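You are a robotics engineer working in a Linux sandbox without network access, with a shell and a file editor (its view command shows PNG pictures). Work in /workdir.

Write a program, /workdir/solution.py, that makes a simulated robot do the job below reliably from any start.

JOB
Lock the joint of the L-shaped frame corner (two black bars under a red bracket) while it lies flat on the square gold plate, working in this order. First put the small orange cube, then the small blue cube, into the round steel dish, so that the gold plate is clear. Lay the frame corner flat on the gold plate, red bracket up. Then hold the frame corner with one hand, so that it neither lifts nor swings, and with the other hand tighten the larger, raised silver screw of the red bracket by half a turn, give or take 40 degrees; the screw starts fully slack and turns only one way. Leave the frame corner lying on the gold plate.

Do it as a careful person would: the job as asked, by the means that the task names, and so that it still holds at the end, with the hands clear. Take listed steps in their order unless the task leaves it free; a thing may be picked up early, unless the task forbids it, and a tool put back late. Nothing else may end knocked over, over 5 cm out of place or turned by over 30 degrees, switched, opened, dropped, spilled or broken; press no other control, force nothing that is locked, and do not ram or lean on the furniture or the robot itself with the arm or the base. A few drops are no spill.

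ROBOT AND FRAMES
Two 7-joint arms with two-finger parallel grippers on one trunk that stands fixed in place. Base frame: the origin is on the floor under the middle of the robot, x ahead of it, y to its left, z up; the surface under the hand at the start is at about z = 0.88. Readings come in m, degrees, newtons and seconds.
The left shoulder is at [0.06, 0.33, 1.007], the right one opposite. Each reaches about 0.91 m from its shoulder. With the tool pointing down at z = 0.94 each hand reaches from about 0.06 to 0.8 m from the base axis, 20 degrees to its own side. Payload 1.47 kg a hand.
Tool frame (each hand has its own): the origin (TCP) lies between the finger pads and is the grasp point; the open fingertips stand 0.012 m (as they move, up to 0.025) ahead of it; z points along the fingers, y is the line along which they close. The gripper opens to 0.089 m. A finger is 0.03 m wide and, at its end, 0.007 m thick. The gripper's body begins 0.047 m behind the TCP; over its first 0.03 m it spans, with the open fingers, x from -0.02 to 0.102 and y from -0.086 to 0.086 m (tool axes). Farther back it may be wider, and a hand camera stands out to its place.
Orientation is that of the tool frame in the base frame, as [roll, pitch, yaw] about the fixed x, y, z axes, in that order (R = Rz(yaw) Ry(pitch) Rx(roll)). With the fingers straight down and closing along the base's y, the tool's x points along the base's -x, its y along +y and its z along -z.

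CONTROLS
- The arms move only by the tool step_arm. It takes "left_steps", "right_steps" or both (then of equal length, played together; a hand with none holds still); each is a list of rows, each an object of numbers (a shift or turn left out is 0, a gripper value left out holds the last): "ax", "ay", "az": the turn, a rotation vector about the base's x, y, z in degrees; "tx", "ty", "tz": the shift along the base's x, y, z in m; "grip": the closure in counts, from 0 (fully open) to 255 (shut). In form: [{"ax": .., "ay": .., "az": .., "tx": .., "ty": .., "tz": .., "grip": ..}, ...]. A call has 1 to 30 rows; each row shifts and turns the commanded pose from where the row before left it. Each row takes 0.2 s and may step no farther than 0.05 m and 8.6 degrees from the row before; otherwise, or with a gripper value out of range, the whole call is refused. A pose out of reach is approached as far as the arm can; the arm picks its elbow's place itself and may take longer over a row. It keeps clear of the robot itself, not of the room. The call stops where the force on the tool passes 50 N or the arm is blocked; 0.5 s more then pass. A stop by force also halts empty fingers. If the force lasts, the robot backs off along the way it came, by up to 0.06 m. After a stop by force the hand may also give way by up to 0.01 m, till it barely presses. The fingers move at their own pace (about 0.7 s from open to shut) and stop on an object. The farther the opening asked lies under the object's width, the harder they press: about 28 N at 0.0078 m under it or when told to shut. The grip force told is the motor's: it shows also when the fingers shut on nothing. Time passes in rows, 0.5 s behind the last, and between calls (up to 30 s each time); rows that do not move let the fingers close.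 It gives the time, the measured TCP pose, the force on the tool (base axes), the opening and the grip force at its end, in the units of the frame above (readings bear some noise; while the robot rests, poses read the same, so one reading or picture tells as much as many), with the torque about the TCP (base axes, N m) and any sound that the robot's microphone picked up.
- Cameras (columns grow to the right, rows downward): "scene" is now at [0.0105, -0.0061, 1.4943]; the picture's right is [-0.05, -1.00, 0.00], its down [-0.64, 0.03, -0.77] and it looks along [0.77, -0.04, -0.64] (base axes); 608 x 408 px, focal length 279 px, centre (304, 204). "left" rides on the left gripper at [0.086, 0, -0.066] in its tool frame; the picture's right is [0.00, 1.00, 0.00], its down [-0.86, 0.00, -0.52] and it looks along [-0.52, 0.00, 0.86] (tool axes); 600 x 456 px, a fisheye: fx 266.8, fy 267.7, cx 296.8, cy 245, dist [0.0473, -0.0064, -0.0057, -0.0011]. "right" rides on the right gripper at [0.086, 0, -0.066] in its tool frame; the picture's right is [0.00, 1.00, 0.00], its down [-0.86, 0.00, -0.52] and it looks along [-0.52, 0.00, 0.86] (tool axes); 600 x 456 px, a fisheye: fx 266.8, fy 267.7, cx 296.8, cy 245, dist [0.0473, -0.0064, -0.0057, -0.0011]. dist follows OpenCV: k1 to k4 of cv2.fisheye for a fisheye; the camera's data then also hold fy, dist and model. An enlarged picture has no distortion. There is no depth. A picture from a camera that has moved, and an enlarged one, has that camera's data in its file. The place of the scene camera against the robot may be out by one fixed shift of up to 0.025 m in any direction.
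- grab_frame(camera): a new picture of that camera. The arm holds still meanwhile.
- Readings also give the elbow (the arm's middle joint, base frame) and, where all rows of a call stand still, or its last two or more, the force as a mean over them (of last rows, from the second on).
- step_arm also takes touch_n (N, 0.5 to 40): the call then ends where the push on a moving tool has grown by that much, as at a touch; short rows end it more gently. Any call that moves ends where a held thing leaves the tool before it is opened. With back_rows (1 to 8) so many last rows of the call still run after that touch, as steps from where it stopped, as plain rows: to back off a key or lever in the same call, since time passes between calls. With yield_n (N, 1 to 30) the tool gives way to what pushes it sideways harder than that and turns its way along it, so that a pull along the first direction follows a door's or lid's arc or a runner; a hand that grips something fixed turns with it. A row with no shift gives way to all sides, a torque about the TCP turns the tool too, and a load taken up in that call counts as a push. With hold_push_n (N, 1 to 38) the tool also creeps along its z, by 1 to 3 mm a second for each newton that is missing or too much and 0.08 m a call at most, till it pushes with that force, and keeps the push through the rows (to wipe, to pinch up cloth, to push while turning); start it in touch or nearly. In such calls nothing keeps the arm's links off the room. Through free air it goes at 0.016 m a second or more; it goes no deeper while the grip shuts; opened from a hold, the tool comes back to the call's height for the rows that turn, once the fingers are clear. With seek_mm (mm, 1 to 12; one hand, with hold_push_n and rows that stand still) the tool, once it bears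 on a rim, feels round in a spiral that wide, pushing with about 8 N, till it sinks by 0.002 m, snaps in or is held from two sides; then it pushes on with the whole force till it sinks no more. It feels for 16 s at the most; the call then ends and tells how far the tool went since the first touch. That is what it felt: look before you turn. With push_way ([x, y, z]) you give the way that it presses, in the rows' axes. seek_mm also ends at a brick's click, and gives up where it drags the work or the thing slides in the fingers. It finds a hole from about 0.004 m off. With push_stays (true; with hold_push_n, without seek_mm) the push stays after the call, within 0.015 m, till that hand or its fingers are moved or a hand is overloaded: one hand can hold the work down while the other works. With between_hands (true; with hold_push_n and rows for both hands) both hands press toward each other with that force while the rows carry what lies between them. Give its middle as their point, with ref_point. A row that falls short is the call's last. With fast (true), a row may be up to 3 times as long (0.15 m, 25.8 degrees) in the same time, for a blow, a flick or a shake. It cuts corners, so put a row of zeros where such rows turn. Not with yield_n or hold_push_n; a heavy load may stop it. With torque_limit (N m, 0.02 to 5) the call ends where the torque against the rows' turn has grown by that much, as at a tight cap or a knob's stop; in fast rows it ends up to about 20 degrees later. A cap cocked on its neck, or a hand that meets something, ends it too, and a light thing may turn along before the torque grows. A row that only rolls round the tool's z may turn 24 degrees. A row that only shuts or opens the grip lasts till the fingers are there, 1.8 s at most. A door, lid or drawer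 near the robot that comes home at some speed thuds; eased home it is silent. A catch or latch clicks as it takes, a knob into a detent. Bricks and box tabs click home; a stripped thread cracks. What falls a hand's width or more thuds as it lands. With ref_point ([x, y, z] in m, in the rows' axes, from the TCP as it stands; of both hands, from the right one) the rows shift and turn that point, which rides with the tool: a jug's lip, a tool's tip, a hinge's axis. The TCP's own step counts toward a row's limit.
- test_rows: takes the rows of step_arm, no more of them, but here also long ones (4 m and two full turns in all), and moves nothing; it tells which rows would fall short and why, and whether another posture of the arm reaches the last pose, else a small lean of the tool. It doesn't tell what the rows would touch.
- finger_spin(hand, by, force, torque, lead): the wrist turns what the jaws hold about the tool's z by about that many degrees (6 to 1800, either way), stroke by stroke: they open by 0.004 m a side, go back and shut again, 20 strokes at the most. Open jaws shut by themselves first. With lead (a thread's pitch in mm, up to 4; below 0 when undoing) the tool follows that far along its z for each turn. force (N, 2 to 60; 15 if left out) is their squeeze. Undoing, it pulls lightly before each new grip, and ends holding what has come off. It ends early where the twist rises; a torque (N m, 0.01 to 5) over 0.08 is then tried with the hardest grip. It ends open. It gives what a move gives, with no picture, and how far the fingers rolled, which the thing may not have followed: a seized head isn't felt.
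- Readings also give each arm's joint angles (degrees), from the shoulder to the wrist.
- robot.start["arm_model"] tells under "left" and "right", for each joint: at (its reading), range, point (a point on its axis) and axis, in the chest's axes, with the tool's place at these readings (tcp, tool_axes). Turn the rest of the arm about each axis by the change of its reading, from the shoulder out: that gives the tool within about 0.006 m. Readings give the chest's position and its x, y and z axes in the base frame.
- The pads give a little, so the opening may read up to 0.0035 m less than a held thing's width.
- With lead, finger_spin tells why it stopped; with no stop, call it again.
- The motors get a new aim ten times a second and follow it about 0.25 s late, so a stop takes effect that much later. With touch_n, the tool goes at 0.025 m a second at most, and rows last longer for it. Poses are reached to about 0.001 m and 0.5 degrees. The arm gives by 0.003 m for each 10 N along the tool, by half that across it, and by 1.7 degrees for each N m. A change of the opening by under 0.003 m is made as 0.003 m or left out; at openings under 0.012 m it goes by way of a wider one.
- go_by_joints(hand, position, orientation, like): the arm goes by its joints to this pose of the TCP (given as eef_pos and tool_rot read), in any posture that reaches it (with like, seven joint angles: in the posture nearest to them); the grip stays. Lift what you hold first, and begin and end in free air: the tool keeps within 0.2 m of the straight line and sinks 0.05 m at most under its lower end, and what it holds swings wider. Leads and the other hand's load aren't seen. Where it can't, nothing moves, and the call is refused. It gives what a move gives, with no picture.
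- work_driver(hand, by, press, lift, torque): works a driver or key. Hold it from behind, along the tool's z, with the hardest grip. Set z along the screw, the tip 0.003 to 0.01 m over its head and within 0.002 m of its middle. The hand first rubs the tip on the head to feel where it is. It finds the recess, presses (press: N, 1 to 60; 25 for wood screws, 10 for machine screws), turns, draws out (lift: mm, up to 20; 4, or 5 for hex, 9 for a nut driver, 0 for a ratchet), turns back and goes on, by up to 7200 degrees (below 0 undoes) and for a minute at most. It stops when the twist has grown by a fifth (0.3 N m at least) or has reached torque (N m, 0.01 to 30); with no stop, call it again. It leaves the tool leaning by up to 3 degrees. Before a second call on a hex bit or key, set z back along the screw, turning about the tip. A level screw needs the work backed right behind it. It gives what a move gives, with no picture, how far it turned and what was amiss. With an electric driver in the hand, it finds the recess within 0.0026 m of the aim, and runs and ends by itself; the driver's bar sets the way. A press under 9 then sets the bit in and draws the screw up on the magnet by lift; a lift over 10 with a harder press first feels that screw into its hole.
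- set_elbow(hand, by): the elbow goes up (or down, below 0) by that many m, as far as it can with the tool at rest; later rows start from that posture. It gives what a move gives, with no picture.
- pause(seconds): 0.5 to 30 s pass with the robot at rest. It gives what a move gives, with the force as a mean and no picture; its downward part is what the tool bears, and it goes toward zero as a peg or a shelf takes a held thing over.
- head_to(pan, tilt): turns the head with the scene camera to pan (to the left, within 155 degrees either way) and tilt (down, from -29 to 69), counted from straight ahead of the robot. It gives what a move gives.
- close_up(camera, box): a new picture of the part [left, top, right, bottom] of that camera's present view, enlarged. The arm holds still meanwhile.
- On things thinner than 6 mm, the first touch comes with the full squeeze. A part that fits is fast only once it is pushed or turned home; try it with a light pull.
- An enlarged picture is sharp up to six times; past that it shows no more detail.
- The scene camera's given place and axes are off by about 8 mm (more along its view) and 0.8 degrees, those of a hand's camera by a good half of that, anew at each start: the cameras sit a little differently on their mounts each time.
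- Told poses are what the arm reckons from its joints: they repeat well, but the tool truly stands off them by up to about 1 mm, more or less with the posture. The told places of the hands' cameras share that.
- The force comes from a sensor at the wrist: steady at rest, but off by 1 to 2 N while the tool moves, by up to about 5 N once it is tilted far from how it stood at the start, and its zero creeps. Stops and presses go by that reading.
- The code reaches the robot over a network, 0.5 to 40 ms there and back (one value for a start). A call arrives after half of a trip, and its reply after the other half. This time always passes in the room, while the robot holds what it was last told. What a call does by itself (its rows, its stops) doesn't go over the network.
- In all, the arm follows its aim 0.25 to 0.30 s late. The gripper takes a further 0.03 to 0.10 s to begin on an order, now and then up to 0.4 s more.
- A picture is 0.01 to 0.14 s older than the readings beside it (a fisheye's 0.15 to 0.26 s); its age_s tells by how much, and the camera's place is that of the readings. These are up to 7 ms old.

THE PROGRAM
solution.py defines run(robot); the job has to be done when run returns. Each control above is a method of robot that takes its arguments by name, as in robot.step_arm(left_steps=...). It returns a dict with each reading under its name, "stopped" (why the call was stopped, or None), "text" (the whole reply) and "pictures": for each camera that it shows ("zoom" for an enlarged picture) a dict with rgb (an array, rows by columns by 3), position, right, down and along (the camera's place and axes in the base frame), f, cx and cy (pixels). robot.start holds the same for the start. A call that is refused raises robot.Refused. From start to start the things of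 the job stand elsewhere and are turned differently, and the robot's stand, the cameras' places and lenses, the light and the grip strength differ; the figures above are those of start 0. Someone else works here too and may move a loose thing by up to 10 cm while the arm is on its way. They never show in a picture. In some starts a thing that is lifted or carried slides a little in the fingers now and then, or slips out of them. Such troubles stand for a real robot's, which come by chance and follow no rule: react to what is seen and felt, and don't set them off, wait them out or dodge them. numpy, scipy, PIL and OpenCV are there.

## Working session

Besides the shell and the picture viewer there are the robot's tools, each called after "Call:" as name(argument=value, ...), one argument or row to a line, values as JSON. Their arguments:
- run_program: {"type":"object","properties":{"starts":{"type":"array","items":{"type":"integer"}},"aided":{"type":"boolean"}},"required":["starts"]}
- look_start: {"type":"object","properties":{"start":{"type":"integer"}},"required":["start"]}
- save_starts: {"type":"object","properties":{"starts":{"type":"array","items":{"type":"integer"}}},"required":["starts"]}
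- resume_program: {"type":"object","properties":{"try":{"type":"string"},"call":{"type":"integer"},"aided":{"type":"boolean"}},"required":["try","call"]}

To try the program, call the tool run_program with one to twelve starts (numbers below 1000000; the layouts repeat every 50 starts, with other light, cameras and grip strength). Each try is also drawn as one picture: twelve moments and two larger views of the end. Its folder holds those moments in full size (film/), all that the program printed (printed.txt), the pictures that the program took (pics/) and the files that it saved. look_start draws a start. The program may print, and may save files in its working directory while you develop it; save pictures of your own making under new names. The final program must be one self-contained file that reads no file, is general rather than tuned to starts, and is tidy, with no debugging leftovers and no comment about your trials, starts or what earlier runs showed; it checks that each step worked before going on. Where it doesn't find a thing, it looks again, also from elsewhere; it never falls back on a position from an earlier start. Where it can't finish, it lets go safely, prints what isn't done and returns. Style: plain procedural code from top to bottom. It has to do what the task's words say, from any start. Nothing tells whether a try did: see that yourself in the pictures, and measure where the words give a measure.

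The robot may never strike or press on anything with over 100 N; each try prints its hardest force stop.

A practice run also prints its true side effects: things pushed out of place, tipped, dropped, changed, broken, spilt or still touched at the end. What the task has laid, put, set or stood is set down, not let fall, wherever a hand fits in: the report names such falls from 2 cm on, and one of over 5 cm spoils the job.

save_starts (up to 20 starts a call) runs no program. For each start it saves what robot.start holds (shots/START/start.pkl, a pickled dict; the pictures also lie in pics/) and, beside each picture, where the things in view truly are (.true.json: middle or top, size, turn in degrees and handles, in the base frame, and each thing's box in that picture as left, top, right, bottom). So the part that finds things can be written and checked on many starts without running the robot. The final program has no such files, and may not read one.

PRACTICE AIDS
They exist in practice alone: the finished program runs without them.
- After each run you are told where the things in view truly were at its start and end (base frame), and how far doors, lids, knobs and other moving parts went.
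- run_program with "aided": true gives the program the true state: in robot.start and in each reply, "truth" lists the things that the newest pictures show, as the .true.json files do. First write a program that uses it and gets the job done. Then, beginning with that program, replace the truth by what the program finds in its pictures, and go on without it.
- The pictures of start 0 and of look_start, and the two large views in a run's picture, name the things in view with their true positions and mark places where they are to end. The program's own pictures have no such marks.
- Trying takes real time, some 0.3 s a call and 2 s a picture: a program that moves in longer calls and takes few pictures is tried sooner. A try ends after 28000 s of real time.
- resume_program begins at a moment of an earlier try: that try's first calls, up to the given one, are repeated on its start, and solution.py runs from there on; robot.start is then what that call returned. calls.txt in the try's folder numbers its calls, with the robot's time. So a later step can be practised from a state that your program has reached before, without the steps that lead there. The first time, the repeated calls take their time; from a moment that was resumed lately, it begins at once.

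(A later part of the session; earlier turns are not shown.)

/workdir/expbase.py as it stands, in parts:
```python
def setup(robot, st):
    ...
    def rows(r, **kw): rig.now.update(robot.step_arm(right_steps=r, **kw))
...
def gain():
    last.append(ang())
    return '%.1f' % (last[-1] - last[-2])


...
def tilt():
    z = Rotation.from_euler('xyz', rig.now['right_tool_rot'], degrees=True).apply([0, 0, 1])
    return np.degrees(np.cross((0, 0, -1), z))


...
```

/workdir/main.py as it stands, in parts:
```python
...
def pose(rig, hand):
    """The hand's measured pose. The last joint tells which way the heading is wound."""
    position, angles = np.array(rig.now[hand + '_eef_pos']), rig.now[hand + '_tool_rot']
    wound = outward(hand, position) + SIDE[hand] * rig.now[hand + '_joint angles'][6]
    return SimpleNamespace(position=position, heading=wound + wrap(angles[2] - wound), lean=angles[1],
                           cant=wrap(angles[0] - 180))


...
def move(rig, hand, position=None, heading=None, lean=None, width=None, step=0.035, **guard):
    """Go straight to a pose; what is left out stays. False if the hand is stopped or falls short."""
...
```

```bash
cd /workdir && wc -l main.py && cat main.py | sed -n 1,420p
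```

```text
863 main.py
"""Clear the gold plate, lay the frame corner on it and tighten the raised screw by half a turn.

Lengths are in m and angles in degrees, all in the base frame.
A thing's place is [x, y, yaw]. The frame corner's origin is its outer corner; its x runs along
the long bar and its y along the short one.
A hand's pose is a position, a heading (where its camera side points) and a lean (how far its
body tips toward the camera side).
"""
from types import SimpleNamespace

import cv2
import numpy as np
from scipy.ndimage import map_coordinates
from scipy.optimize import least_squares, minimize
from scipy.spatial.transform import Rotation

# The bench and the things
TABLE = 0.88
WORK_MIDDLE, WORK_REACH = np.array([0.51, -0.07]), np.array([0.33, 0.41])
PLATE_SIDE, PLATE_THICK = 0.121, 0.001
CUBE_SIDE = 0.02
DISH_RADIUS, DISH_FLOOR, DISH_RIM = 0.074, 0.0135, 0.042
BAR_SIDE, BRACKET_TOP = 0.015, 0.019
FRAME_MIDDLE, HOLD_SPOT, SCREW_SPOT = (0.06, 0.039), (0.104, 0.0075), (0.038, 0.0075)
LONG_BAR_SPOT, SHORT_BAR_SPOT = (0.073, 0.0075), (0.0075, 0.072)
SCREW_RADIUS, SCREW_TOP, HEX_RADIUS = 0.00425, TABLE + PLATE_THICK + 0.025, 0.0023
HALF_TURN = 180

SQUARE = np.array([(-0.5, -0.5), (0.5, -0.5), (0.5, 0.5), (-0.5, 0.5)])
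CIRCLE = np.array([(np.cos(a), np.sin(a)) for a in np.radians(range(0, 360, 10))])
HEXAGON = CIRCLE[::6]
BRACKET = np.array([(0, 0), (0.05, 0), (0.05, 0.015), (0.015, 0.05), (0, 0.05)])
BARS = [SQUARE * (0.07, 0.015) + (0.085, 0.0075), SQUARE * (0.015, 0.028) + (0.0075, 0.064)]

ORANGE, BLUE, DISH, PLATE, FRAME = 'orange cube', 'blue cube', 'steel dish', 'gold plate', 'frame corner'
# For each thing: the outline of its coloured top face, that face's height, how far the colour
# runs down the sides, the yaws to try, and the outlines of its black parts.
SHAPES = {
    ORANGE: (SQUARE * CUBE_SIDE, CUBE_SIDE, CUBE_SIDE, range(0, 90, 30), []),
    BLUE: (SQUARE * CUBE_SIDE, CUBE_SIDE, CUBE_SIDE, range(0, 90, 30), []),
    DISH: (CIRCLE * DISH_RADIUS, DISH_RIM, 0, [0], []),
    PLATE: (SQUARE * PLATE_SIDE, PLATE_THICK, 0, range(0, 90, 6), []),
    FRAME: (BRACKET, BRACKET_TOP, 0.004, range(0, 360, 6), BARS),
}

# The robot
HOLDER, TURNER = 'left', 'right'
SIDE = {'left': 1, 'right': -1}
OTHER = {'left': 'right', 'right': 'left', ORANGE: BLUE, BLUE: ORANGE}
FULL_OPEN, FINGER_REACH, FINGER_WIDTH = 0.0888, 0.0255, 0.03
FINGER_SWEEP = np.array([(-0.022, -0.031), (0.014, 0.031)])  # the ground they cover in taking a cube
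WRIST_LENGTH, SHORTEST_ARM, LONGEST_ARM = 0.247, 0.25, 0.705
MOUNT_SPREAD = np.array([0.004, 0.004, 0.004, 0.008, 0.008, 0.008])

# The way of working
TRAVEL_Z, CUBE_CARRY, FRAME_CARRY = TABLE + 0.12, TABLE + DISH_RIM + 0.007, TABLE + 0.024
TIP_CLEARANCE, TOUCH_FORCE, WIDEST_HOLD = 0.0025, 3, 0.036
CUBE_SHIFTS = (0, 0.004, -0.004, 0.008, -0.008, 0.012, 0.015)
FRAME_GRIPS = [(LONG_BAR_SPOT, 180), (LONG_BAR_SPOT, 0), (SHORT_BAR_SPOT, 90), (SHORT_BAR_SPOT, -90)]
FAR_VIEW, NEAR_VIEW = (0.03, 0, 0.14), (0.005, 0, 0.095)  # where a thing is put in the tool's frame
HOLD_HEADING, HOLD_LEAN = -180, 35
SCREW_OPENING, GRIP_SKEW, ROLL_STEP, PRESS_FORCE = 0.018, 4.5, 23.5, 34
LEAST_GAIN, MOST_STROKES = 8, 30
ASIDE = np.array([0.04, -0.15])  # the turning hand comes and goes this way, clear of the holding one
TRIES = 10


class Stuck(Exception):
    """The job cannot go on."""


# ---------------------------------------------------------------- geometry

def wrap(angle, period=360):
    return (angle + period / 2) % period - period / 2


def unit(angle):
    return np.array([np.cos(np.radians(angle)), np.sin(np.radians(angle))])


def bearing(way):
    return np.degrees(np.arctan2(way[1], way[0]))


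def distance(a, b):
    return np.hypot(a[0] - b[0], a[1] - b[1])


def placed(points, place):
    """Where points of a thing's own frame lie when the thing is at this place."""
    return np.asarray(points) @ np.array([unit(place[2]), unit(place[2] + 90)]) + place[:2]


def at_height(points, z):
    points = np.asarray(points)[..., :2]
    return np.concatenate([points, np.full(points.shape[:-1] + (1,), z)], axis=-1)


def middle(name, place):
    return placed(FRAME_MIDDLE, place) if name == FRAME else place[:2]


def shoulder(hand):
    return np.array([0.06, 0.33 * SIDE[hand], 1.007])


def outward(hand, point):
    """The heading that points from the hand's shoulder to a point."""
    return bearing(point[:2] - shoulder(hand)[:2])


def nearer_hand(point):
    return 'left' if point[1] > -0.02 else 'right'


def tool_rotation(heading, lean, cant=0):
    return Rotation.from_euler('xyz', [180 + cant, lean, heading], degrees=True)


def pinch_position(point, floor, heading, lean):
    """The TCP's position with the fingertips at this point, their lower edge just over the floor."""
    height = floor + TIP_CLEARANCE + FINGER_WIDTH / 2 * abs(np.sin(np.radians(lean)))
    return at_height(point, height) - tool_rotation(heading, lean).apply([0, 0, FINGER_REACH])


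def strain(hand, lean, *stops):
    """How far the arm is from being able to come down on these stops, each a point and a heading; 0 if it can."""
    worst = 0
    for point, heading in stops:
        wrist = at_height(point, TRAVEL_Z) - tool_rotation(heading, lean).apply([0, 0, WRIST_LENGTH + FINGER_REACH])
        span = wrist + (0, 0, FINGER_REACH) - shoulder(hand)
        worst = max(worst, np.linalg.norm(span) - LONGEST_ARM, SHORTEST_ARM - np.linalg.norm(span - (0, 0, 0.09)))
    return worst


def easy_lean(hand, leans, *stops):
    return min(leans, key=lambda lean: strain(hand, lean, *stops))


def in_dish(rig, point):
    return DISH in rig.at and distance(point, rig.at[DISH]) < DISH_RADIUS - 0.008


def floor_under(rig, name):
    """The height of what the thing stood on when it was last seen."""
    if name in (DISH, PLATE) or name not in rig.at:
        return TABLE
    point = middle(name, rig.at[name])
    if name != FRAME and in_dish(rig, point):
        return TABLE + DISH_FLOOR
    if PLATE in rig.at and distance(point, rig.at[PLATE]) < PLATE_SIDE:
        return TABLE + PLATE_THICK
    return TABLE


# ---------------------------------------------------------------- pictures

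def mounted(picture, mount):
    """The camera's position and axes, with the told ones corrected by a small shift and turn."""
    axes = np.array([picture['right'], picture['down'], picture['along']])
    return picture['position'] + mount[:3] @ axes, Rotation.from_rotvec(mount[3:]).as_matrix() @ axes


def take_picture(rig, camera, box=None):
    rig.now.update(rig.robot.pause(seconds=0.5))
    if box is None:
        picture = dict(rig.robot.grab_frame(camera=camera)['pictures'][camera])
    else:
        picture = dict(rig.robot.close_up(camera=camera, box=box)['pictures']['zoom'])
    picture['eye'], picture['axes'] = mounted(picture, rig.mount.get(camera, np.zeros(6)))
    return picture


def project(picture, points):
    """Columns and rows of points. Those behind the camera or the gripper's body fall outside."""
    x, y, z = np.moveaxis((points - picture['eye']) @ picture['axes'].T, -1, 0)
    hidden = z < 0.01
    if picture.get('model') == 'fisheye':
        radius = np.hypot(x, y) + 1e-9
        angle = np.arctan2(radius, z)
        scale = angle * np.polyval([*picture['dist'][::-1], 1], angle ** 2) / radius
        hidden |= (angle > 1.05) | (y > 0.6 * z)
    else:
        scale = 1 / np.maximum(z, 0.01)
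    columns = picture['cx'] + picture['f'] * scale * x
    rows = picture['cy'] + picture.get('fy', picture['f']) * scale * y
    return np.where(hidden, -9.0, columns), rows


def sample(picture, layer, points):
    """The values of a one-channel image at points of the room; 0 where they are out of view."""
    columns, rows = project(picture, points)
    return map_coordinates(layer, [rows, columns], order=1)


def grid(centre, reach, step, z):
    """Points on a level plane round a centre; x runs down the rows and y along the columns."""
    xs, ys = (c + np.arange(-r, r, step) for c, r in zip(centre[:2], np.broadcast_to(reach, 2)))
    return at_height(np.stack(np.meshgrid(xs, ys, indexing='ij'), axis=-1), z)


def ramp(value, low, high):
    return np.clip((value - low) / (high - low), 0, 1)


def colour_layers(picture, name, near):
    """How much each pixel has the thing's colour, and how black it is, judged against the wood."""
    logs = np.log(cv2.GaussianBlur(picture['rgb'].astype(np.float32), (0, 0), 0.7) + 10)
    points = grid(near, 0.2, 0.005, TABLE)
    wood = np.stack([sample(picture, logs[..., k], points).ravel() for k in range(3)], axis=-1)
    wood = wood[wood[:, 1] > np.percentile(wood[:, 1], 95) - 0.6]
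    logs = logs - np.median(wood, axis=0)
    red, yellow = logs[..., 0] - logs[..., 1], logs[..., 1] - logs[..., 2]
    black = ramp(logs.max(axis=-1), -0.8, -1.3)
    if name == ORANGE:
        colour = np.minimum(ramp(red, 0.15, 0.4), ramp(yellow, -0.1, 0.15))
    elif name == BLUE:
        colour = np.minimum(ramp(red, -0.15, -0.35), ramp(yellow, -0.25, -0.5))
    elif name == FRAME:
        colour = np.minimum(ramp(red, 0.2, 0.9), ramp(yellow, 0.3, 0.1))
    elif name == PLATE:
        colour = np.minimum(ramp(yellow, 0.04, 0.24), ramp(red, 0.4, 0.25))
    else:
        colour = np.minimum(ramp(red + yellow, -0.03, -0.2), 1 - black)
    return colour, black


def stencil(polygons, yaw, step, border):
    """A kernel that gives the mean over the polygons less the mean over a border round them."""
    half = int((max(np.hypot(*polygon.T).max() for polygon in polygons) + border) / step) + 1
    inside = np.zeros((2 * half + 1, 2 * half + 1), np.uint8)
    for polygon in polygons:
        corners = placed(polygon, [0, 0, yaw])[:, ::-1] / step + half
        cv2.fillConvexPoly(inside, np.round(corners).astype(np.int32), 1)
    around = cv2.dilate(inside, np.ones((3, 3), np.uint8), iterations=int(border / step)) - inside
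    return (inside / inside.sum() - around / around.sum()).astype(np.float32)


def edge_steps(picture, layer, polygon, z, gap):
    """At even steps along an anticlockwise outline: the layer just inside it less that just outside."""
    sides = np.roll(polygon, -1, axis=0) - polygon
    lengths = np.hypot(*sides.T) + 1e-9
    ends = np.cumsum(lengths)
    along = (np.arange(180) + 0.5) / 180 * ends[-1]
    side = np.searchsorted(ends, along)
    way = sides[side] / lengths[side, None]
    points = polygon[side] + way * (along - ends[side] + lengths[side])[:, None]
    across = gap * way[:, ::-1] * (1, -1)
    inside, outside = sample(picture, layer, at_height([points - across, points + across], z))
    return inside - outside


def silhouette(picture, name, place, top):
    """The outline of a thing's coloured faces as the camera sees it, drawn at the top face's height."""
    outline, _, depth, _, _ = SHAPES[name]
    upper, eye = placed(outline, place), picture['eye']
    lower = eye[:2] + (upper - eye[:2]) * (eye[2] - top) / (eye[2] - top + depth)
    corners = np.vstack([upper, lower])
    return corners[cv2.convexHull(corners.astype(np.float32), returnPoints=False).ravel()]


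def climb(score, start, steps):
    """The nearest maximum of a score, and its value there."""
    simplex = np.vstack([np.zeros(len(steps)), np.eye(len(steps))])
    result = minimize(lambda v: -score(start + v * steps), simplex[0], method='Nelder-Mead',
                      options={'initial_simplex': simplex, 'xatol': 0.02, 'fatol': 1e-3})
    return start + result.x * steps, -result.fun


def find(picture, name, near, reach, floor):
    """The thing's place within reach of a point, by its colour and outline; None if it is not seen."""
    outline, height, depth, yaws, bars = SHAPES[name]
    top, step = floor + height, 0.002
    colour, black = colour_layers(picture, name, near)
    points = grid(near, reach, step, top)
    colour_map, black_map = sample(picture, colour, points), sample(picture, black, points)
    guesses = []
    for yaw in yaws:
        match = cv2.filter2D(colour_map, -1, stencil([outline], yaw, step, 0.016))
        if bars:
            match = 0.7 * match + 0.3 * cv2.filter2D(black_map, -1, stencil(bars, yaw, step, 0.008))
        peak = np.unravel_index(np.argmax(match), match.shape)
        guesses.append((match[peak], np.array([*points[peak][:2], yaw])))
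    guesses.sort(key=lambda guess: -guess[0])
    channels = np.moveaxis(picture['rgb'], -1, 0).astype(np.float32)

    def contrast(place):
        return edge_steps(picture, colour, silhouette(picture, name, place, top), top, 0.004).mean()

    def sharpness(place):
        outlines = placed(outline, place), silhouette(picture, name, place, top)
        steps = [[edge_steps(picture, channel, o, top, 0.0008) for o in outlines] for channel in channels]
        return np.sqrt(np.linalg.norm(steps, axis=0)).mean()

    fits = [climb(contrast, place, np.array([0.004, 0.004, 8])) for _, place in guesses[:3]]
    place, quality = max(fits, key=lambda fit: fit[1])
    if depth:
        place = climb(sharpness, place, np.array([0.001, 0.001, 3]))[0]
    return place if guesses[0][0] > 0.3 and quality > 0.3 else None


def find_screw(picture, near, reach):
    """The middle of the screw's silver head and the yaw of its dark hexagon; None if it is not seen."""
    step, head, recess = 0.0002, CIRCLE * SCREW_RADIUS, HEXAGON * HEX_RADIUS
    silver = np.log(cv2.GaussianBlur(picture['rgb'].min(axis=-1).astype(np.float32), (0, 0), 1.5) + 10)
    points = grid(near, reach + 0.006, step, SCREW_TOP)
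    silver_map = sample(picture, silver, points)
    match = np.minimum(cv2.filter2D(silver_map, -1, stencil([head], 0, step, 0.001)),
                       -cv2.filter2D(silver_map, -1, stencil([recess], 0, step, 0.0012)))
    match[np.linalg.norm(points[..., :2] - near[:2], axis=-1) > reach] = -np.inf
    centre = points[np.unravel_index(np.argmax(match), match.shape)][:2]

    def fit(place):
        outer = edge_steps(picture, silver, placed(head, place), SCREW_TOP, step)
        inner = edge_steps(picture, silver, placed(recess, place), SCREW_TOP, 0.6 * step)
        return np.tanh(outer / 0.4).mean() + np.tanh(-inner / 0.4).mean()

    fits = [climb(fit, np.array([*centre, yaw]), np.array([2 * step, 2 * step, 8])) for yaw in (0, 20, 40)]
    place, quality = max(fits, key=lambda fit: fit[1])
    return place if quality > 0.8 else None


# ---------------------------------------------------------------- moving

def pose(rig, hand):
    """The hand's measured pose. The last joint tells which way the heading is wound."""
    position, angles = np.array(rig.now[hand + '_eef_pos']), rig.now[hand + '_tool_rot']
    wound = outward(hand, position) + SIDE[hand] * rig.now[hand + '_joint angles'][6]
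    return SimpleNamespace(position=position, heading=wound + wrap(angles[2] - wound), lean=angles[1],
                           cant=wrap(angles[0] - 180))


def fingertips(rig, hand):
    now = pose(rig, hand)
    return now.position + tool_rotation(now.heading, now.lean).apply([0, 0, FINGER_REACH])


def closure(width):
    return int(np.clip(255 * (1 - width / FULL_OPEN), 0, 255))


def play(rig, hand, rows, **options):
    rig.now.update(rig.robot.step_arm(**{hand + '_steps': rows}, **options))


def move(rig, hand, position=None, heading=None, lean=None, width=None, step=0.035, **guard):
    """Go straight to a pose; what is left out stays. False if the hand is stopped or falls short."""
    start = pose(rig, hand)
    shift = np.zeros(3) if position is None else position - start.position
    goal = np.array([start.heading if heading is None else heading, start.lean if lean is None else lean, 0])
    turn = goal - (start.heading, start.lean, start.cant)
    count = 1 + int(max(np.linalg.norm(shift) / step, np.linalg.norm(turn) / 7))
    rotations = [tool_rotation(*(goal - share * turn)) for share in np.linspace(1, 0, count + 1)]
    twists = [(new * old.inv()).as_rotvec(degrees=True) for old, new in zip(rotations, rotations[1:])]
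    rows = [dict(zip(('tx', 'ty', 'tz', 'ax', 'ay', 'az'), np.r_[shift / count, twist].tolist())) for twist in twists]
    if width is not None:
        rows[0]['grip'] = closure(width)
    for first in range(0, count, 30):
        play(rig, hand, rows[first:first + 30], **guard)
        if rig.now['stopped'] or 'out of reach' in rig.now['text']:
            return False
    return np.linalg.norm(pose(rig, hand).position - start.position - shift) < 0.005


def rise(rig, hand):
    position = pose(rig, hand).position
    if position[2] < TRAVEL_Z - 0.005:
        move(rig, hand, at_height(position, TRAVEL_Z), step=0.02)


def travel(rig, hand, position, heading, lean):
    """Go to a pose with open fingers, staying above everything on the bench."""
    rise(rig, hand)
    return move(rig, hand, at_height(position, max(position[2], TRAVEL_Z)), heading, lean, FULL_OPEN)


def park(rig, hand):
    position = np.array([0.28, 0.4 * SIDE[hand], 1.15])
    if distance(pose(rig, hand).position, position) > 0.01:
        travel(rig, hand, position, 0, 0)


def feel_down(rig, hand, position, step=0.003):
    """Go down slowly. False if something is touched on the way."""
    return move(rig, hand, position, step=step, touch_n=TOUCH_FORCE)


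def set_fingers(rig, hand, width):
    play(rig, hand, [{'grip': closure(width)}])


def opening(rig, hand):
    return rig.now[hand + '_gripper_width']


def holds(rig, hand, size, margin=0.0035):
    return rig.now[hand + '_grasp_force'] > 8 and abs(opening(rig, hand) - size) < margin


def may_hold(rig, hand):
    """Whether something may be between the fingers, however loosely."""
    return 0.004 < opening(rig, hand) < WIDEST_HOLD


def let_go(rig, hand):
    if opening(rig, hand) < WIDEST_HOLD:
        set_fingers(rig, hand, opening(rig, hand) + 0.014)
    rise(rig, hand)


# ---------------------------------------------------------------- looking

def survey(rig, cameras):
    """Find the things not yet known, with one camera after the other from high up."""
    for camera in cameras:
        for hand in SIDE:
            park(rig, hand)
        if camera in SIDE:
            travel(rig, camera, np.array([0.42, 0.08 * SIDE[camera], 1.2]), -160 * SIDE[camera], 0)
```

```bash
cd /workdir && sed -n 420,863p main.py
```

```text
            travel(rig, camera, np.array([0.42, 0.08 * SIDE[camera], 1.2]), -160 * SIDE[camera], 0)
        picture = take_picture(rig, camera)
        for name in SHAPES:
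            place = None if name in rig.at else find(picture, name, WORK_MIDDLE, WORK_REACH, TABLE)
            if place is not None:
                rig.at[name] = place
        if len(rig.at) == len(SHAPES):
            return
    raise Stuck('cannot see the ' + ' or the '.join(name for name in SHAPES if name not in rig.at))


def see(rig, picture, name):
    """Update a thing's place from a picture. False if it is not seen near where it was."""
    place = find(picture, name, rig.at[name], 0.15, floor_under(rig, name))
    if place is not None:
        rig.at[name] = place
    return place is not None


def top_point(rig, name):
    outline, height = SHAPES[name][:2]
    return at_height(placed(outline.mean(axis=0), rig.at[name]), floor_under(rig, name) + height)


def look(rig, hand, name, heading, lean, view):
    """A picture from the hand's camera, taken with the thing at this point of the tool's frame."""
    travel(rig, hand, top_point(rig, name) - tool_rotation(heading, lean).apply(view), heading, lean)
    return take_picture(rig, hand)


def locate(rig, hand, name):
    """Find a thing from right above it. Where it is not seen, look from other sides, then survey anew."""
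    for side in (0, 50, 100, None, 0, 50, 100):
        if side is None:
            del rig.at[name]
            survey(rig, (hand, OTHER[hand], 'scene'))
            continue
        park(rig, OTHER[hand])
        for _ in range(3):
            expected = top_point(rig, name)
            # The plate glares unless it is seen from the robot's side.
            heading = (-180 * SIDE[hand] if name == PLATE else outward(hand, expected)) + side * SIDE[hand]
            lean = easy_lean(hand, (0, -20, 15), (expected, heading))
            if not see(rig, look(rig, hand, name, heading, lean, FAR_VIEW), name):
                break
            if distance(expected, top_point(rig, name)) < 0.05:
                return
    raise Stuck('cannot find the ' + name)


def agreeing_mount(mount, sightings):
    """The camera mount that brings sightings of one point together, that point, and the worst miss."""
    def hits(trial):
        points = []
        for picture, point in sightings:
            eye, axes = mounted(picture, trial)
            ray = picture['axes'] @ (point - picture['eye']) @ axes
            points.append(eye[:2] + ray[:2] * (point[2] - eye[2]) / ray[2])
        return np.array(points)

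    def misses(trial):
        points = hits(trial)
        return (points - points.mean(axis=0)).ravel()

    fitted = least_squares(lambda m: np.r_[misses(m) / 0.0005, (m - mount) / MOUNT_SPREAD], mount, x_scale=0.001).x
    return fitted, hits(fitted).mean(axis=0), np.abs(misses(fitted)).max()


def gauge_camera(rig, hand):
    """Find how the hand's camera really sits, from views of the orange cube from several sides."""
    views = [(0, (0.03, 0, 0.2)), (-90, NEAR_VIEW), (90, NEAR_VIEW), (90, (0.09, 0, 0.1))]
    for _ in range(3):
        locate(rig, hand, ORANGE)
        sightings = []
        for side, view in views:
            heading = outward(hand, rig.at[ORANGE]) + side * SIDE[hand]
            picture = look(rig, hand, ORANGE, heading, 0, view)
            if see(rig, picture, ORANGE):
                sightings.append((picture, top_point(rig, ORANGE)))
        if len(sightings) == len(views):
            mount, _, miss = agreeing_mount(np.zeros(6), sightings)
            if miss < 0.002:
                rig.mount[hand] = mount
                return
    raise Stuck(f'the views from the {hand} hand do not agree')


def find_things(rig):
    rig.robot.head_to(pan=0, tilt=50)
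    survey(rig, ('scene', 'left', 'right'))
    for hand in SIDE:
        gauge_camera(rig, hand)


# ---------------------------------------------------------------- handling

def grip_size(name):
    return BAR_SIDE if name == FRAME else CUBE_SIDE


def take_hold(rig, hand, name, spot, heading, lean, shift=0):
    """Look closely, go down and shut the fingers on a spot of the thing. True if they hold it."""
    expected = placed(spot, rig.at[name])
    if not see(rig, look(rig, hand, name, heading, min(lean, 0), NEAR_VIEW), name):
        return False
    point = placed(spot, rig.at[name])
    if distance(point, expected) > 0.01:
        return False
    heading += wrap(rig.at[name][2] - heading, 90)
    position = pinch_position(point + shift * unit(heading), floor_under(rig, name), heading, lean)
    above = at_height(position, TRAVEL_Z)
    if move(rig, hand, above, heading, lean, grip_size(name) + 0.025) and feel_down(rig, hand, position):
        set_fingers(rig, hand, 0)
        if holds(rig, hand, grip_size(name)):
            return True
    let_go(rig, hand)
    return False


def carry(rig, hand, name, point, floor, heading):
    """Bring the held spot over a point, the thing's underside at this height. True if it is still held there."""
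    old = pose(rig, hand)
    arrived = move(rig, hand, pinch_position(point, floor, heading, old.lean), heading, step=0.02)
    new = pose(rig, hand)
    shifted = [*new.position[:2], new.heading - old.heading]
    rig.at[name] = np.array([*placed(rig.at[name][:2] - old.position[:2], shifted), rig.at[name][2] + shifted[2]])
    return arrived and holds(rig, hand, grip_size(name))


def lower(rig, hand):
    """Lower what the hand holds until it stands on something; gives the height of that."""
    start = pose(rig, hand)
    on_table = pinch_position(start.position, TABLE, start.heading, start.lean)[2]
    if may_hold(rig, hand):
        feel_down(rig, hand, at_height(start.position, on_table - 0.008), 0.002)
    return TABLE + pose(rig, hand).position[2] - on_table


# ---------------------------------------------------------------- the cubes

def cube_grips(rig, hand, name):
    """Two grips square to the cube, each a heading and a shift along it, the one with more finger room first."""
    picture = take_picture(rig, hand)
    for neighbour in (OTHER[name], FRAME):
        see(rig, picture, neighbour)
    outlines = [placed(polygon, rig.at[neighbour]) for neighbour in (OTHER[name], FRAME, DISH)
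                for polygon in (SHAPES[neighbour][0], *SHAPES[neighbour][4])]
    edges = np.vstack([np.linspace(outline, np.roll(outline, 1, axis=0), 8).reshape(-1, 2) for outline in outlines])
    place, ahead = rig.at[name], outward(hand, rig.at[name])

    def room(heading, shift):
        around = placed(edges - place[:2], [-shift, 0, -heading])
        return np.maximum(FINGER_SWEEP[0] - around, around - FINGER_SWEEP[1]).max(axis=-1).min()

    nearest = wrap(place[2] - ahead, 90)
    grips = [(heading, max(CUBE_SHIFTS, key=lambda shift: min(0.003, room(heading, shift))))
             for heading in (ahead + nearest, ahead + nearest - np.copysign(90, nearest))]
    return sorted(grips, key=lambda grip: -min(0.018, room(*grip)))


def draw_off_dish(rig, hand, name):
    """Reach in under the dish's rim for a cube that lies by its wall, and draw it out into the open."""
    point = rig.at[name][:2]
    inward, ahead = bearing(rig.at[DISH][:2] - point), outward(hand, point)
    heading, lean = ahead + np.clip(wrap(inward - ahead), -120, 120), -25
    position = pinch_position(point, TABLE, heading, lean)
    if not move(rig, hand, position - tool_rotation(heading, lean).apply([0, 0, 0.1]), heading, lean, 0.05):
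        return
    if feel_down(rig, hand, position):
        set_fingers(rig, hand, 0)
    move(rig, hand, pose(rig, hand).position + at_height(-0.045 * unit(inward), 0.002), step=0.005, touch_n=10)
    let_go(rig, hand)


def lift_cube(rig, hand, name, height):
    return carry(rig, hand, name, fingertips(rig, hand), height, pose(rig, hand).heading)


def set_in_dish(rig, hand, name):
    """Take the held cube over the dish, look, and stand it on a free spot. False if that fails."""
    other, lean = OTHER[name], pose(rig, hand).lean
    # Each attempt goes higher, in case the cube has slid down in the fingers and meets the rim.
    for height in (CUBE_CARRY, CUBE_CARRY + 0.01, CUBE_CARRY + 0.02):
        expected, heading = rig.at[DISH][:2], outward(hand, rig.at[DISH])
        if not (lift_cube(rig, hand, name, height)
                and carry(rig, hand, name, expected - 0.04 * unit(heading), height, heading)):
            return False
        picture = take_picture(rig, hand)
        if not see(rig, picture, DISH):
            return False
        centre = rig.at[DISH][:2]
        if distance(centre, expected) > 0.02:
            continue
        see(rig, picture, other)
        spots = [centre + out * unit(heading + side) for out in (0.025, 0.034) for side in (0, 180, 90, -90)]
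        spot = max(spots, key=lambda s: min(0.045, distance(s, rig.at[other])) - strain(hand, lean, (s, heading)))
        if not carry(rig, hand, name, spot, height, heading):
            return False
        if lower(rig, hand) < TABLE + DISH_FLOOR + 0.012:
            return True
    return False


def carry_to_dish(rig, hand, name):
    """Pick the cube up and stand it in the dish; failing that, set it down where it came from."""
    ahead = outward(hand, rig.at[DISH])
    lean = easy_lean(hand, (-20, -30, -40), (rig.at[DISH][:2] + 0.03 * unit(ahead), ahead))
    grips = cube_grips(rig, hand, name)
    if not any(take_hold(rig, hand, name, (0, 0), heading, lean, shift) for heading, shift in grips):
        return
    source, heading = fingertips(rig, hand), pose(rig, hand).heading
    if not set_in_dish(rig, hand, name):
        if may_hold(rig, hand) and lift_cube(rig, hand, name, CUBE_CARRY + 0.02):
            carry(rig, hand, name, source, CUBE_CARRY + 0.02, heading)
        lower(rig, hand)
    let_go(rig, hand)


def put_in_dish(rig, name):
    """Move the cube until it is seen in the dish."""
    for attempt in range(TRIES + 1):
        hand = nearer_hand(rig.at[DISH])
        locate(rig, hand, DISH)
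        locate(rig, hand, name)
        if in_dish(rig, rig.at[name]):
            return
        if attempt == TRIES:
            raise Stuck(f'the {name} is not in the dish')
        if distance(rig.at[name], rig.at[DISH]) < DISH_RADIUS + 0.035:
            draw_off_dish(rig, hand, name)
        else:
            carry_to_dish(rig, hand, name)


# ---------------------------------------------------------------- the frame corner

def goal_place(rig):
    """The frame corner's place in the middle of the plate, with its long bar toward the robot."""
    yaw = 180 + np.clip(wrap(rig.at[PLATE][2], 90), -10, 10)
    return np.array([*(rig.at[PLATE][:2] - placed(FRAME_MIDDLE, [0, 0, yaw])), yaw])


def frame_grip(rig, hand, misses):
    """A spot, a heading and a lean for carrying the frame corner. They vary with each miss, in case of an obstacle."""
    place, goal, grips = rig.at[FRAME], goal_place(rig), []
    for spot, turn in FRAME_GRIPS:
        ahead = outward(hand, placed(spot, place))
        heading = ahead + wrap(place[2] + turn - ahead)
        stops = (placed(spot, place), heading), (placed(spot, goal), goal[2] + turn)
        lean = easy_lean(hand, np.roll((-15, -30, 0), -misses), *stops)
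        if abs(heading - ahead) <= 125:
            grips.append((strain(hand, lean, *stops), (spot, heading, lean)))
    grips.sort(key=lambda grip: grip[0])
    return grips[misses // 2 % len(grips)][1]


def carry_to_plate(rig, hand, spot):
    """Carry the held frame corner low over the bench and round the dish, and turn it where it has room."""
    goal, heading = goal_place(rig), pose(rig, hand).heading
    source, target = placed(spot, rig.at[FRAME]), placed(spot, goal)
    ahead = outward(hand, target)
    last_heading = ahead + wrap(heading + goal[2] - rig.at[FRAME][2] - ahead)
    clear = DISH_RADIUS + 0.014 + np.linalg.norm(np.vstack(BARS) - spot, axis=-1).max()
    way = [(source, heading)]
    for share in (1 / 3, 2 / 3, 1):
        from_dish = source + share * (target - source) - rig.at[DISH][:2]
        way.append((rig.at[DISH][:2] + from_dish * max(1, clear / np.hypot(*from_dish)), heading))
    way += [(way[-1][0], last_heading), (target, last_heading)]
    for point, heading in way:
        if not carry(rig, hand, FRAME, point, FRAME_CARRY, heading):
            return


def lay_frame(rig, most_shift=0.008, most_turn=8):
    """Move the frame corner until it is seen this near its place on the plate."""
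    misses = 0
    for attempt in range(TRIES + 1):
        locate(rig, HOLDER, PLATE)
        hand = nearer_hand(middle(FRAME, rig.at[FRAME]))
        locate(rig, hand, FRAME)
        place, goal = rig.at[FRAME], goal_place(rig)
        if distance(middle(FRAME, place), rig.at[PLATE]) <= most_shift and abs(wrap(place[2] - goal[2])) <= most_turn:
            return
        if attempt == TRIES:
            raise Stuck('the frame corner does not lie in the middle of the plate')
        spot, heading, lean = frame_grip(rig, hand, misses)
        if take_hold(rig, hand, FRAME, spot, heading, lean):
            carry_to_plate(rig, hand, spot)
            lower(rig, hand)
            let_go(rig, hand)
        else:
            misses += 1


# ---------------------------------------------------------------- the screw

def look_at_screw(rig, near, reach):
    """An enlarged picture of what lies between the turning hand's fingertips, and the screw's place in it."""
    lens = rig.robot.start['pictures'][TURNER]
    column, row = int(lens['cx']), int(lens['cy'] + 0.21 * lens['f'])
    picture = take_picture(rig, TURNER, [column - 50, row - 50, column + 50, row + 50])
    return picture, find_screw(picture, near, reach)


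def read_screw(rig):
    """Add to the count what the hexagon has turned since it was last seen. Gives its yaw, or None."""
    screw = look_at_screw(rig, pose(rig, TURNER).position, 0.004)[1]
    if screw is None:
        return None
    hexagon = screw[2] - rig.at[FRAME][2]
    if rig.hexagon is not None:
        rig.turned += rig.swept / 2 + wrap(rig.hexagon - hexagon - rig.swept / 2, 60)
    rig.hexagon, rig.swept = hexagon, 0
    return screw[2]


def reach_screw(rig):
    """Put the open fingertips beside the screw's head, just over the bracket. Gives that position, or None."""
    expected, hover = placed(SCREW_SPOT, rig.at[FRAME]), SCREW_TOP + FINGER_REACH + 0.008
    if not (travel(rig, TURNER, at_height(expected + ASIDE, TRAVEL_Z), 0, 0)
            and move(rig, TURNER, at_height(expected, TRAVEL_Z), width=0.03)
            and feel_down(rig, TURNER, at_height(expected, hover))):
        return None
    sightings = []
    for heading in (-40, 40, 0):
        move(rig, TURNER, heading=heading)
        picture, screw = look_at_screw(rig, expected, 0.008)
        if screw is None:
            return None
        sightings.append((picture, at_height(screw, SCREW_TOP)))
    mount, centre, miss = agreeing_mount(rig.mount[TURNER], sightings)
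    if miss > 0.001:
        return None
    rig.mount[TURNER] = mount
    on_bracket = TABLE + PLATE_THICK + BRACKET_TOP + FINGER_REACH
    move(rig, TURNER, at_height(centre, hover), width=SCREW_OPENING)
    feel_down(rig, TURNER, at_height(centre, on_bracket - 0.007), 0.001)
    touched = pose(rig, TURNER).position[2]
    station = at_height(centre, touched + 0.0009)
    return station if abs(touched - on_bracket) < 0.003 and move(rig, TURNER, station) else None


def tight(rig, margin):
    return rig.turned > HALF_TURN - margin


def roll(rig, **push):
    """Roll the turning hand clockwise by less than the hexagon's 60 degrees, so that the count is sure."""
    rows = [{'az': -ROLL_STEP}] * (1 if tight(rig, 30) else 2)
    play(rig, TURNER, rows, **push)
    rig.swept = ROLL_STEP * len(rows)


def pinch_stroke(rig, station, yaw):
    """Turn the head between the fingers, beginning with them nearly parallel to the hexagon's sides."""
    heading = ROLL_STEP + wrap(yaw - GRIP_SKEW - ROLL_STEP, 60)
    if not move(rig, TURNER, (pose(rig, TURNER).position + station) / 2, heading, 0):
        return False
    set_fingers(rig, TURNER, 0)
    ready = holds(rig, TURNER, 2 * SCREW_RADIUS, 0.0015) and holds(rig, HOLDER, BAR_SIDE)
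    if ready:
        roll(rig)
    set_fingers(rig, TURNER, SCREW_OPENING)
    return ready


def press_stroke(rig, station):
    """Turn the head under the shut fingertips, which can bear on it harder than they can pinch it."""
    above = station + (0, 0, 0.008)
    if not (move(rig, TURNER, above) and move(rig, TURNER, above, ROLL_STEP, 0, width=0)):
        return False
    play(rig, TURNER, [{}] * 12, hold_push_n=PRESS_FORCE, yield_n=1)
    ready = 0.002 < pose(rig, TURNER).position[2] - station[2] < 0.007 and holds(rig, HOLDER, BAR_SIDE)
    if ready:
        roll(rig, hold_push_n=PRESS_FORCE)
    play(rig, TURNER, [{'tz': 0.01}] * 4)
    return move(rig, TURNER, above, width=SCREW_OPENING) and ready


def turn_screw(rig, station):
    """Turn stroke by stroke and read off what each has gained. Once the smooth head slips in the pinch, press."""
    slips, before = False, -np.inf
    for _ in range(MOST_STROKES):
        yaw = read_screw(rig)
        if yaw is None or tight(rig, 10):
            return
        slips, before = slips or rig.turned - before < LEAST_GAIN, rig.turned
        if not (press_stroke(rig, station) if slips else pinch_stroke(rig, station, yaw)):
            return


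def tighten_screw(rig):
    """Hold the long bar with one hand and turn with the other, until the hexagon has gone half round."""
    for _ in range(TRIES):
        park(rig, TURNER)
        heading = HOLD_HEADING + wrap(rig.at[FRAME][2] - HOLD_HEADING)
        if take_hold(rig, HOLDER, FRAME, HOLD_SPOT, heading, HOLD_LEAN):
            move(rig, HOLDER, pose(rig, HOLDER).position - (0, 0, 0.001))
            station = reach_screw(rig)
            if station is not None:
                turn_screw(rig, station)
            let_go(rig, TURNER)
            move(rig, TURNER, at_height(rig.at[FRAME][:2] + ASIDE, TRAVEL_Z), 0)
            park(rig, TURNER)
            let_go(rig, HOLDER)
        if tight(rig, 20):
            return
        lay_frame(rig)
    raise Stuck(f'the screw has turned by {rig.turned:.0f} degrees only')


# ---------------------------------------------------------------- the job

def check_result(rig):
    """Look at everything once more, and put right what has left its place."""
    lay_frame(rig, most_shift=0.02, most_turn=180)
    put_in_dish(rig, ORANGE)
    put_in_dish(rig, BLUE)


def run(robot):
    # now: the latest readings; at: where each thing was last seen; mount: each hand camera's correction;
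    # hexagon: its last yaw against the frame; swept: the hand's roll since then; turned: the screw's turn.
    rig = SimpleNamespace(robot=robot, now=dict(robot.start), at={}, mount={}, hexagon=None, swept=0, turned=0)
    to_do = ['orange cube into the dish', 'blue cube into the dish', 'frame corner onto the plate',
             'half a turn of the screw', 'last check']
    try:
        find_things(rig)
        put_in_dish(rig, ORANGE)
        to_do.pop(0)
        put_in_dish(rig, BLUE)
        to_do.pop(0)
        lay_frame(rig)
        to_do.pop(0)
        tighten_screw(rig)
        to_do.pop(0)
        check_result(rig)
        print(f'Done: the screw is tightened by {rig.turned:.0f} degrees.')
    except (Stuck, robot.Refused) as trouble:
        print(f'Stopped: {trouble}. Not done:', '; '.join(to_do))
    for hand in (TURNER, HOLDER):
        lower(rig, hand)
        let_go(rig, hand)
        park(rig, hand)
```

```bash
cd /workdir && cat expbase.py exp5.py dev.sh; ls
```

```text
def setup(robot, st):
    global rig, station, ang, rows, show, last
    rig = SimpleNamespace(robot=robot, now=dict(robot.start), at={}, mount={}, turned=0)
    rig.now.update(robot.pause(seconds=0.5))
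    station = np.array(st)
    def ang():
        r = robot.grab_frame(camera='right')
        return [t['now'] for t in r['truth'] if t['name'] == 'frame corner screw'][0]
    def rows(r, **kw): rig.now.update(robot.step_arm(right_steps=r, **kw))
    def show():
        n = rig.now
        return 'p%s r%s F%s T%s w%.4f %s' % (np.round((pose(rig, 'right').position - station) * 1000, 1), np.round([pose(rig,'right').cant, n['right_tool_rot'][1]],1), n['right_wrist_force'], n['right_torque'], n['right_gripper_width'], (n['stopped'] or '')[:30])
    last = [ang()]


def gain():
    last.append(ang())
    return '%.1f' % (last[-1] - last[-2])


def press(push=34, width=0, n=2, off=(0, 0, 0), heading=23.5, extra=0):
    up = station + (0, 0, 0.008) + off
    move(rig, 'right', up); move(rig, 'right', up, heading, 0, width)
    rows([{}] * 12, hold_push_n=push, yield_n=1)
    a = show()
    if extra:
        rows([dict(tz=-extra)]); rows([dict(az=-47 / n)] * n)
    else:
        rows([dict(az=-47 / n)] * n, hold_push_n=push)
    b = show()
    rows([dict(tz=0.01)] * 4); move(rig, 'right', up, width=0.018)
    print('press', push, width, n, off, extra, '->', gain(), '|', a[:17], '|', b)


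def pinch(dz=0, heading=23.5, n=2, by=47):
    move(rig, 'right', station + (0, 0, 0.003), heading, 0, 0.018); move(rig, 'right', station + (0, 0, dz))
    set_fingers(rig, 'right', 0)
    rows([dict(az=-by / n)] * n)
    b = show()
    set_fingers(rig, 'right', 0.018)
    print('pinch', dz, heading, n, '->', gain(), '|', b)


def level(push):
    z = Rotation.from_euler('xyz', rig.now['right_tool_rot'], degrees=True).apply([0, 0, 1])
    t = np.degrees(np.cross(z, (0, 0, -1)))
    rows([dict(ax=float(t[0]), ay=float(t[1])), {}, {}], hold_push_n=push, ref_point=[0, 0, -FINGER_REACH])


def press2(push=38, extra=0, lev=True, off=(0, 0, 0), slide=0, heading=23.5):
    up = station + (0, 0, 0.008) + off
    move(rig, 'right', up); move(rig, 'right', up, heading, 0, 0)
    rows([{}] * 12, hold_push_n=push, yield_n=1)
    if lev: level(push)
    if extra: rows([dict(tz=-extra)])
    a = show()
    kw = {} if extra else dict(hold_push_n=push)
    rows([dict(tx=slide / 4)] * 4 if slide else [dict(az=-23.5)] * 2, **kw)
    b = show()
    rows([dict(tz=0.01)] * 4); move(rig, 'right', up, width=0.018)
    print('press2', push, extra, lev, off, slide, '->', gain(), '\n    ', a, '\n    ', b)


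def tz(n=6):
    v = []
    for _ in range(n):
        rig.now.update(rig.robot.pause(seconds=0.5)); v.append(rig.now['right_torque'][2])
    return np.mean(v)


def measure():
    R = 'right'
    move(rig, R, station + (0, 0, 0.003), 0, 0, 0.018); move(rig, R, station)
    t0 = tz(); set_fingers(rig, R, 0); out = []
    for k in range(4):
        rows([dict(az=-7)]); out.append(tz(3) - t0)
    set_fingers(rig, R, 0.018)
    print('pinch T', np.round(out, 3), 'gain', gain(), 't0 %.3f' % t0)
    move(rig, R, station + (0, 0, 0.0022), 0); set_fingers(rig, R, 0); out = []
    for k in range(8):
        rows([dict(tz=-0.0012), {}, {}]); out.append((rig.now['right_wrist_force'][2], round((pose(rig, R).position[2] - station[2]) * 1000, 1)))
    print('slide', out)
    rows([dict(tz=0.009)]); set_fingers(rig, R, 0.018)
    for push in (10, 20, 38):
        up = station + (0, 0, 0.008)
        move(rig, R, up); move(rig, R, up, 15, 0, 0)
        rows([{}] * 12, hold_push_n=push, yield_n=1); out = []
        for k in range(3):
            rows([dict(az=-10)], hold_push_n=push, push_stays=True); out.append(tz(3) - t0)
        f = rig.now['right_wrist_force']
        rows([dict(tz=0.01)] * 4); move(rig, R, up, width=0.018)
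        print('press', push, np.round(out, 3), f, 'gain', gain())


def top_mu(push=10, off=0):
    up = station + (0, off, 0.008)
    move(rig, 'right', up); move(rig, 'right', up, 0, 0, 0)
    rows([{}] * 12, hold_push_n=push, yield_n=1); out = []
    for k in range(7):
        rows([dict(tx=0.0015)], hold_push_n=push); f = rig.now['right_wrist_force']
        out.append('%.1f/%.1f@%.1f' % (f[0], f[2], (pose(rig, 'right').position[0] - station[0]) * 1000))
    rows([dict(tz=0.01)] * 3); move(rig, 'right', up, width=0.018)
    print('top_mu', push, off, ' '.join(out), 'gain', gain())


def rack(cant, push=38, slide=0.02, dy=0.0):
    up = station + (0, 0, 0.011)
    move(rig, 'right', up); move(rig, 'right', up + (-slide / 4, dy, 0), 0, 0, 0)
    rows([dict(ax=cant / 2)] * 2, ref_point=[0, 0, -FINGER_REACH])
    rows([{}] * 12, hold_push_n=push, push_way=[0, 0, -1], yield_n=1); a = show()
    rows([dict(tx=slide / 6)] * 6, hold_push_n=push, push_way=[0, 0, -1]); b = show()
    rows([dict(tx=-slide / 8, tz=0.01)] * 4); move(rig, 'right', up, 0, 0, width=0.018)
    print('rack', cant, slide, dy, '->', gain(), '\n    ', a, '\n    ', b)


def press3(goal=46, width=0, off=(0, 0, 0), n=2, cant=-1.8):
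    up = station + (0, 0, 0.008) + off
    move(rig, 'right', up); move(rig, 'right', up, 23.5, 0, width)
    rows([{}] * 12, hold_push_n=38)
    for _ in range(3):
        rows([dict(tz=-(goal - rig.now['right_wrist_force'][2]) / 2500), {}, {}])
    a = show()
    rows([dict(az=-47 / n)] * n); b = show()
    rows([dict(tz=0.01)] * 4); move(rig, 'right', up, width=0.018)
    print('press3', goal, width, off, n, '->', gain(), '|', a[:17], b)


def driver(press):
    up = station + (0, 0, 0.010)
    move(rig, 'right', up); move(rig, 'right', up, 0, 0, 0)
    try:
        r = rig.robot.work_driver(hand='right', by=45, press=press, lift=4); rig.now.update(r)
        print([l[:300] for l in r['text'].split('\n') if not l.startswith(('left_', 'right_', 'chest', 'head', 'truth'))], show())
    except rig.robot.Refused as e:
        print('refused', e)
    move(rig, 'right', up, width=0.018); print('driver', gain())


def tilt():
    z = Rotation.from_euler('xyz', rig.now['right_tool_rot'], degrees=True).apply([0, 0, 1])
    return np.degrees(np.cross((0, 0, -1), z))


def press4(goal=38, width=0, corr=(-1.5, 1.1, 0), n=2, off=(0, 0, 0)):
    up = station + (0, 0, 0.008) + off
    corr = np.array(corr, float)
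    move(rig, 'right', up); move(rig, 'right', up, 23.5, 0, width)
    w = rig.now['right_gripper_width']
    rows([dict(ax=corr[0], ay=corr[1])])
    rows([{}] * 12, hold_push_n=38, yield_n=1, push_way=[0, 0, -1])
    if goal > 38:
        for _ in range(2):
            rows([dict(tz=-(goal - rig.now['right_wrist_force'][2]) / 1900), {}, {}])
    a = np.round(tilt()[:2], 1), np.round((pose(rig, 'right').position - station) * 1000, 1)
    axis = Rotation.from_rotvec(corr, degrees=True).apply([0, 0, -47 / n])
    rows([dict(zip(('ax', 'ay', 'az'), axis.tolist()))] * n, **({} if goal > 38 else dict(hold_push_n=38))); b = show(); t = np.round(tilt()[:2], 1)
    rows([dict(tz=0.01)] * 4); move(rig, 'right', up, width=0.018)
    print('press4', goal, width, w, corr, n, '->', gain(), '|', *a, t, b)

def run(robot):
    setup(robot, [0.4744, 0.0769, 0.9273] if robot.start['right_eef_pos'][0] > 0.45 else [0.4224, 0.08, 0.9264])
    press4(); press4(45); press4(38, 0.005); press4(45, 0.005); press4(45, 0.006); press4(45, corr=(-2.5, 1.1, 0)); press4(45, corr=(-0.7, 1.1, 0))
#!/bin/bash
# development build: main.py with the harness's hooks
python3 - "$@" <<'PY'
import sys
s=open('main.py').read()
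s=s.replace("    return place if guesses[0][0] > 0.3","    find.last = guesses[0][0], quality, place\n    return place if guesses[0][0] > 0.3")
s=s.replace("    return place if quality > 0.8","    find_screw.last = match.max(), quality, quality - fit(place + (0, 0, 30)), place\n    return place if quality > 0.8")
open('solution.py','w').write(s+open('harness.py').read()+''.join(open(f).read() for f in sys.argv[1:]))
PY
cam.py
chk.py
dev.sh
devlib.py
dv.py
exp.py
exp2.py
exp3.py
exp4.py
exp5.py
expbase.py
harness.py
lay.py
main.py
main_v1.py
main_v2.py
main_v3.py
marg.py
mc_grip.py
mc_lean.py
mont.py
pics
refit.py
runs
shots
solution.py
st.py
start0
summ.py
t_close.py
t_short.py
ts.py
tv.py
v214.png
z315.png
```

```bash
cd /workdir && cat > exp6.py <<'EOF'

def press5(force=38, width=0.005, corr=(0, 0, 0), off=(0, 0, 0), heading=23.5):
    up = station + (0, 0, 0.008) + off
    corr = np.array(corr, float)
    move(rig, 'right', up); move(rig, 'right', up, heading, 0, width)
    w = rig.now['right_gripper_width']
    if corr.any(): rows([dict(ax=corr[0], ay=corr[1])])
    rows([{}] * 12, hold_push_n=force, yield_n=1)
    a = np.round(tilt()[:2], 1), np.round((pose(rig, 'right').position - station) * 1000, 1)
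    axis = Rotation.from_rotvec(corr, degrees=True).apply([0, 0, -23.5])
    rows([dict(zip(('ax', 'ay', 'az'), axis.tolist()))] * 2, hold_push_n=force); b = np.round((pose(rig, 'right').position - station) * 1000, 1)
    rows([dict(tz=0.01)] * 4); move(rig, 'right', up, width=0.018)
    print('press5', force, width, w, corr[:2], '->', gain(), '|', *a, b)

def run(robot):
    setup(robot, [0.4744, 0.0769, 0.9273] if robot.start['right_eef_pos'][0] > 0.45 else [0.4224, 0.08, 0.9264])
    for _ in range(4): press5()
    for _ in range(3): press5(corr=(-1.5, 1.1, 0))
    for _ in range(3): press5(width=0.004)
    for _ in range(3): press5(width=0.006)
EOF
cat main.py expbase.py exp5.py exp6.py > solution.py
```

```text
(no output)
```

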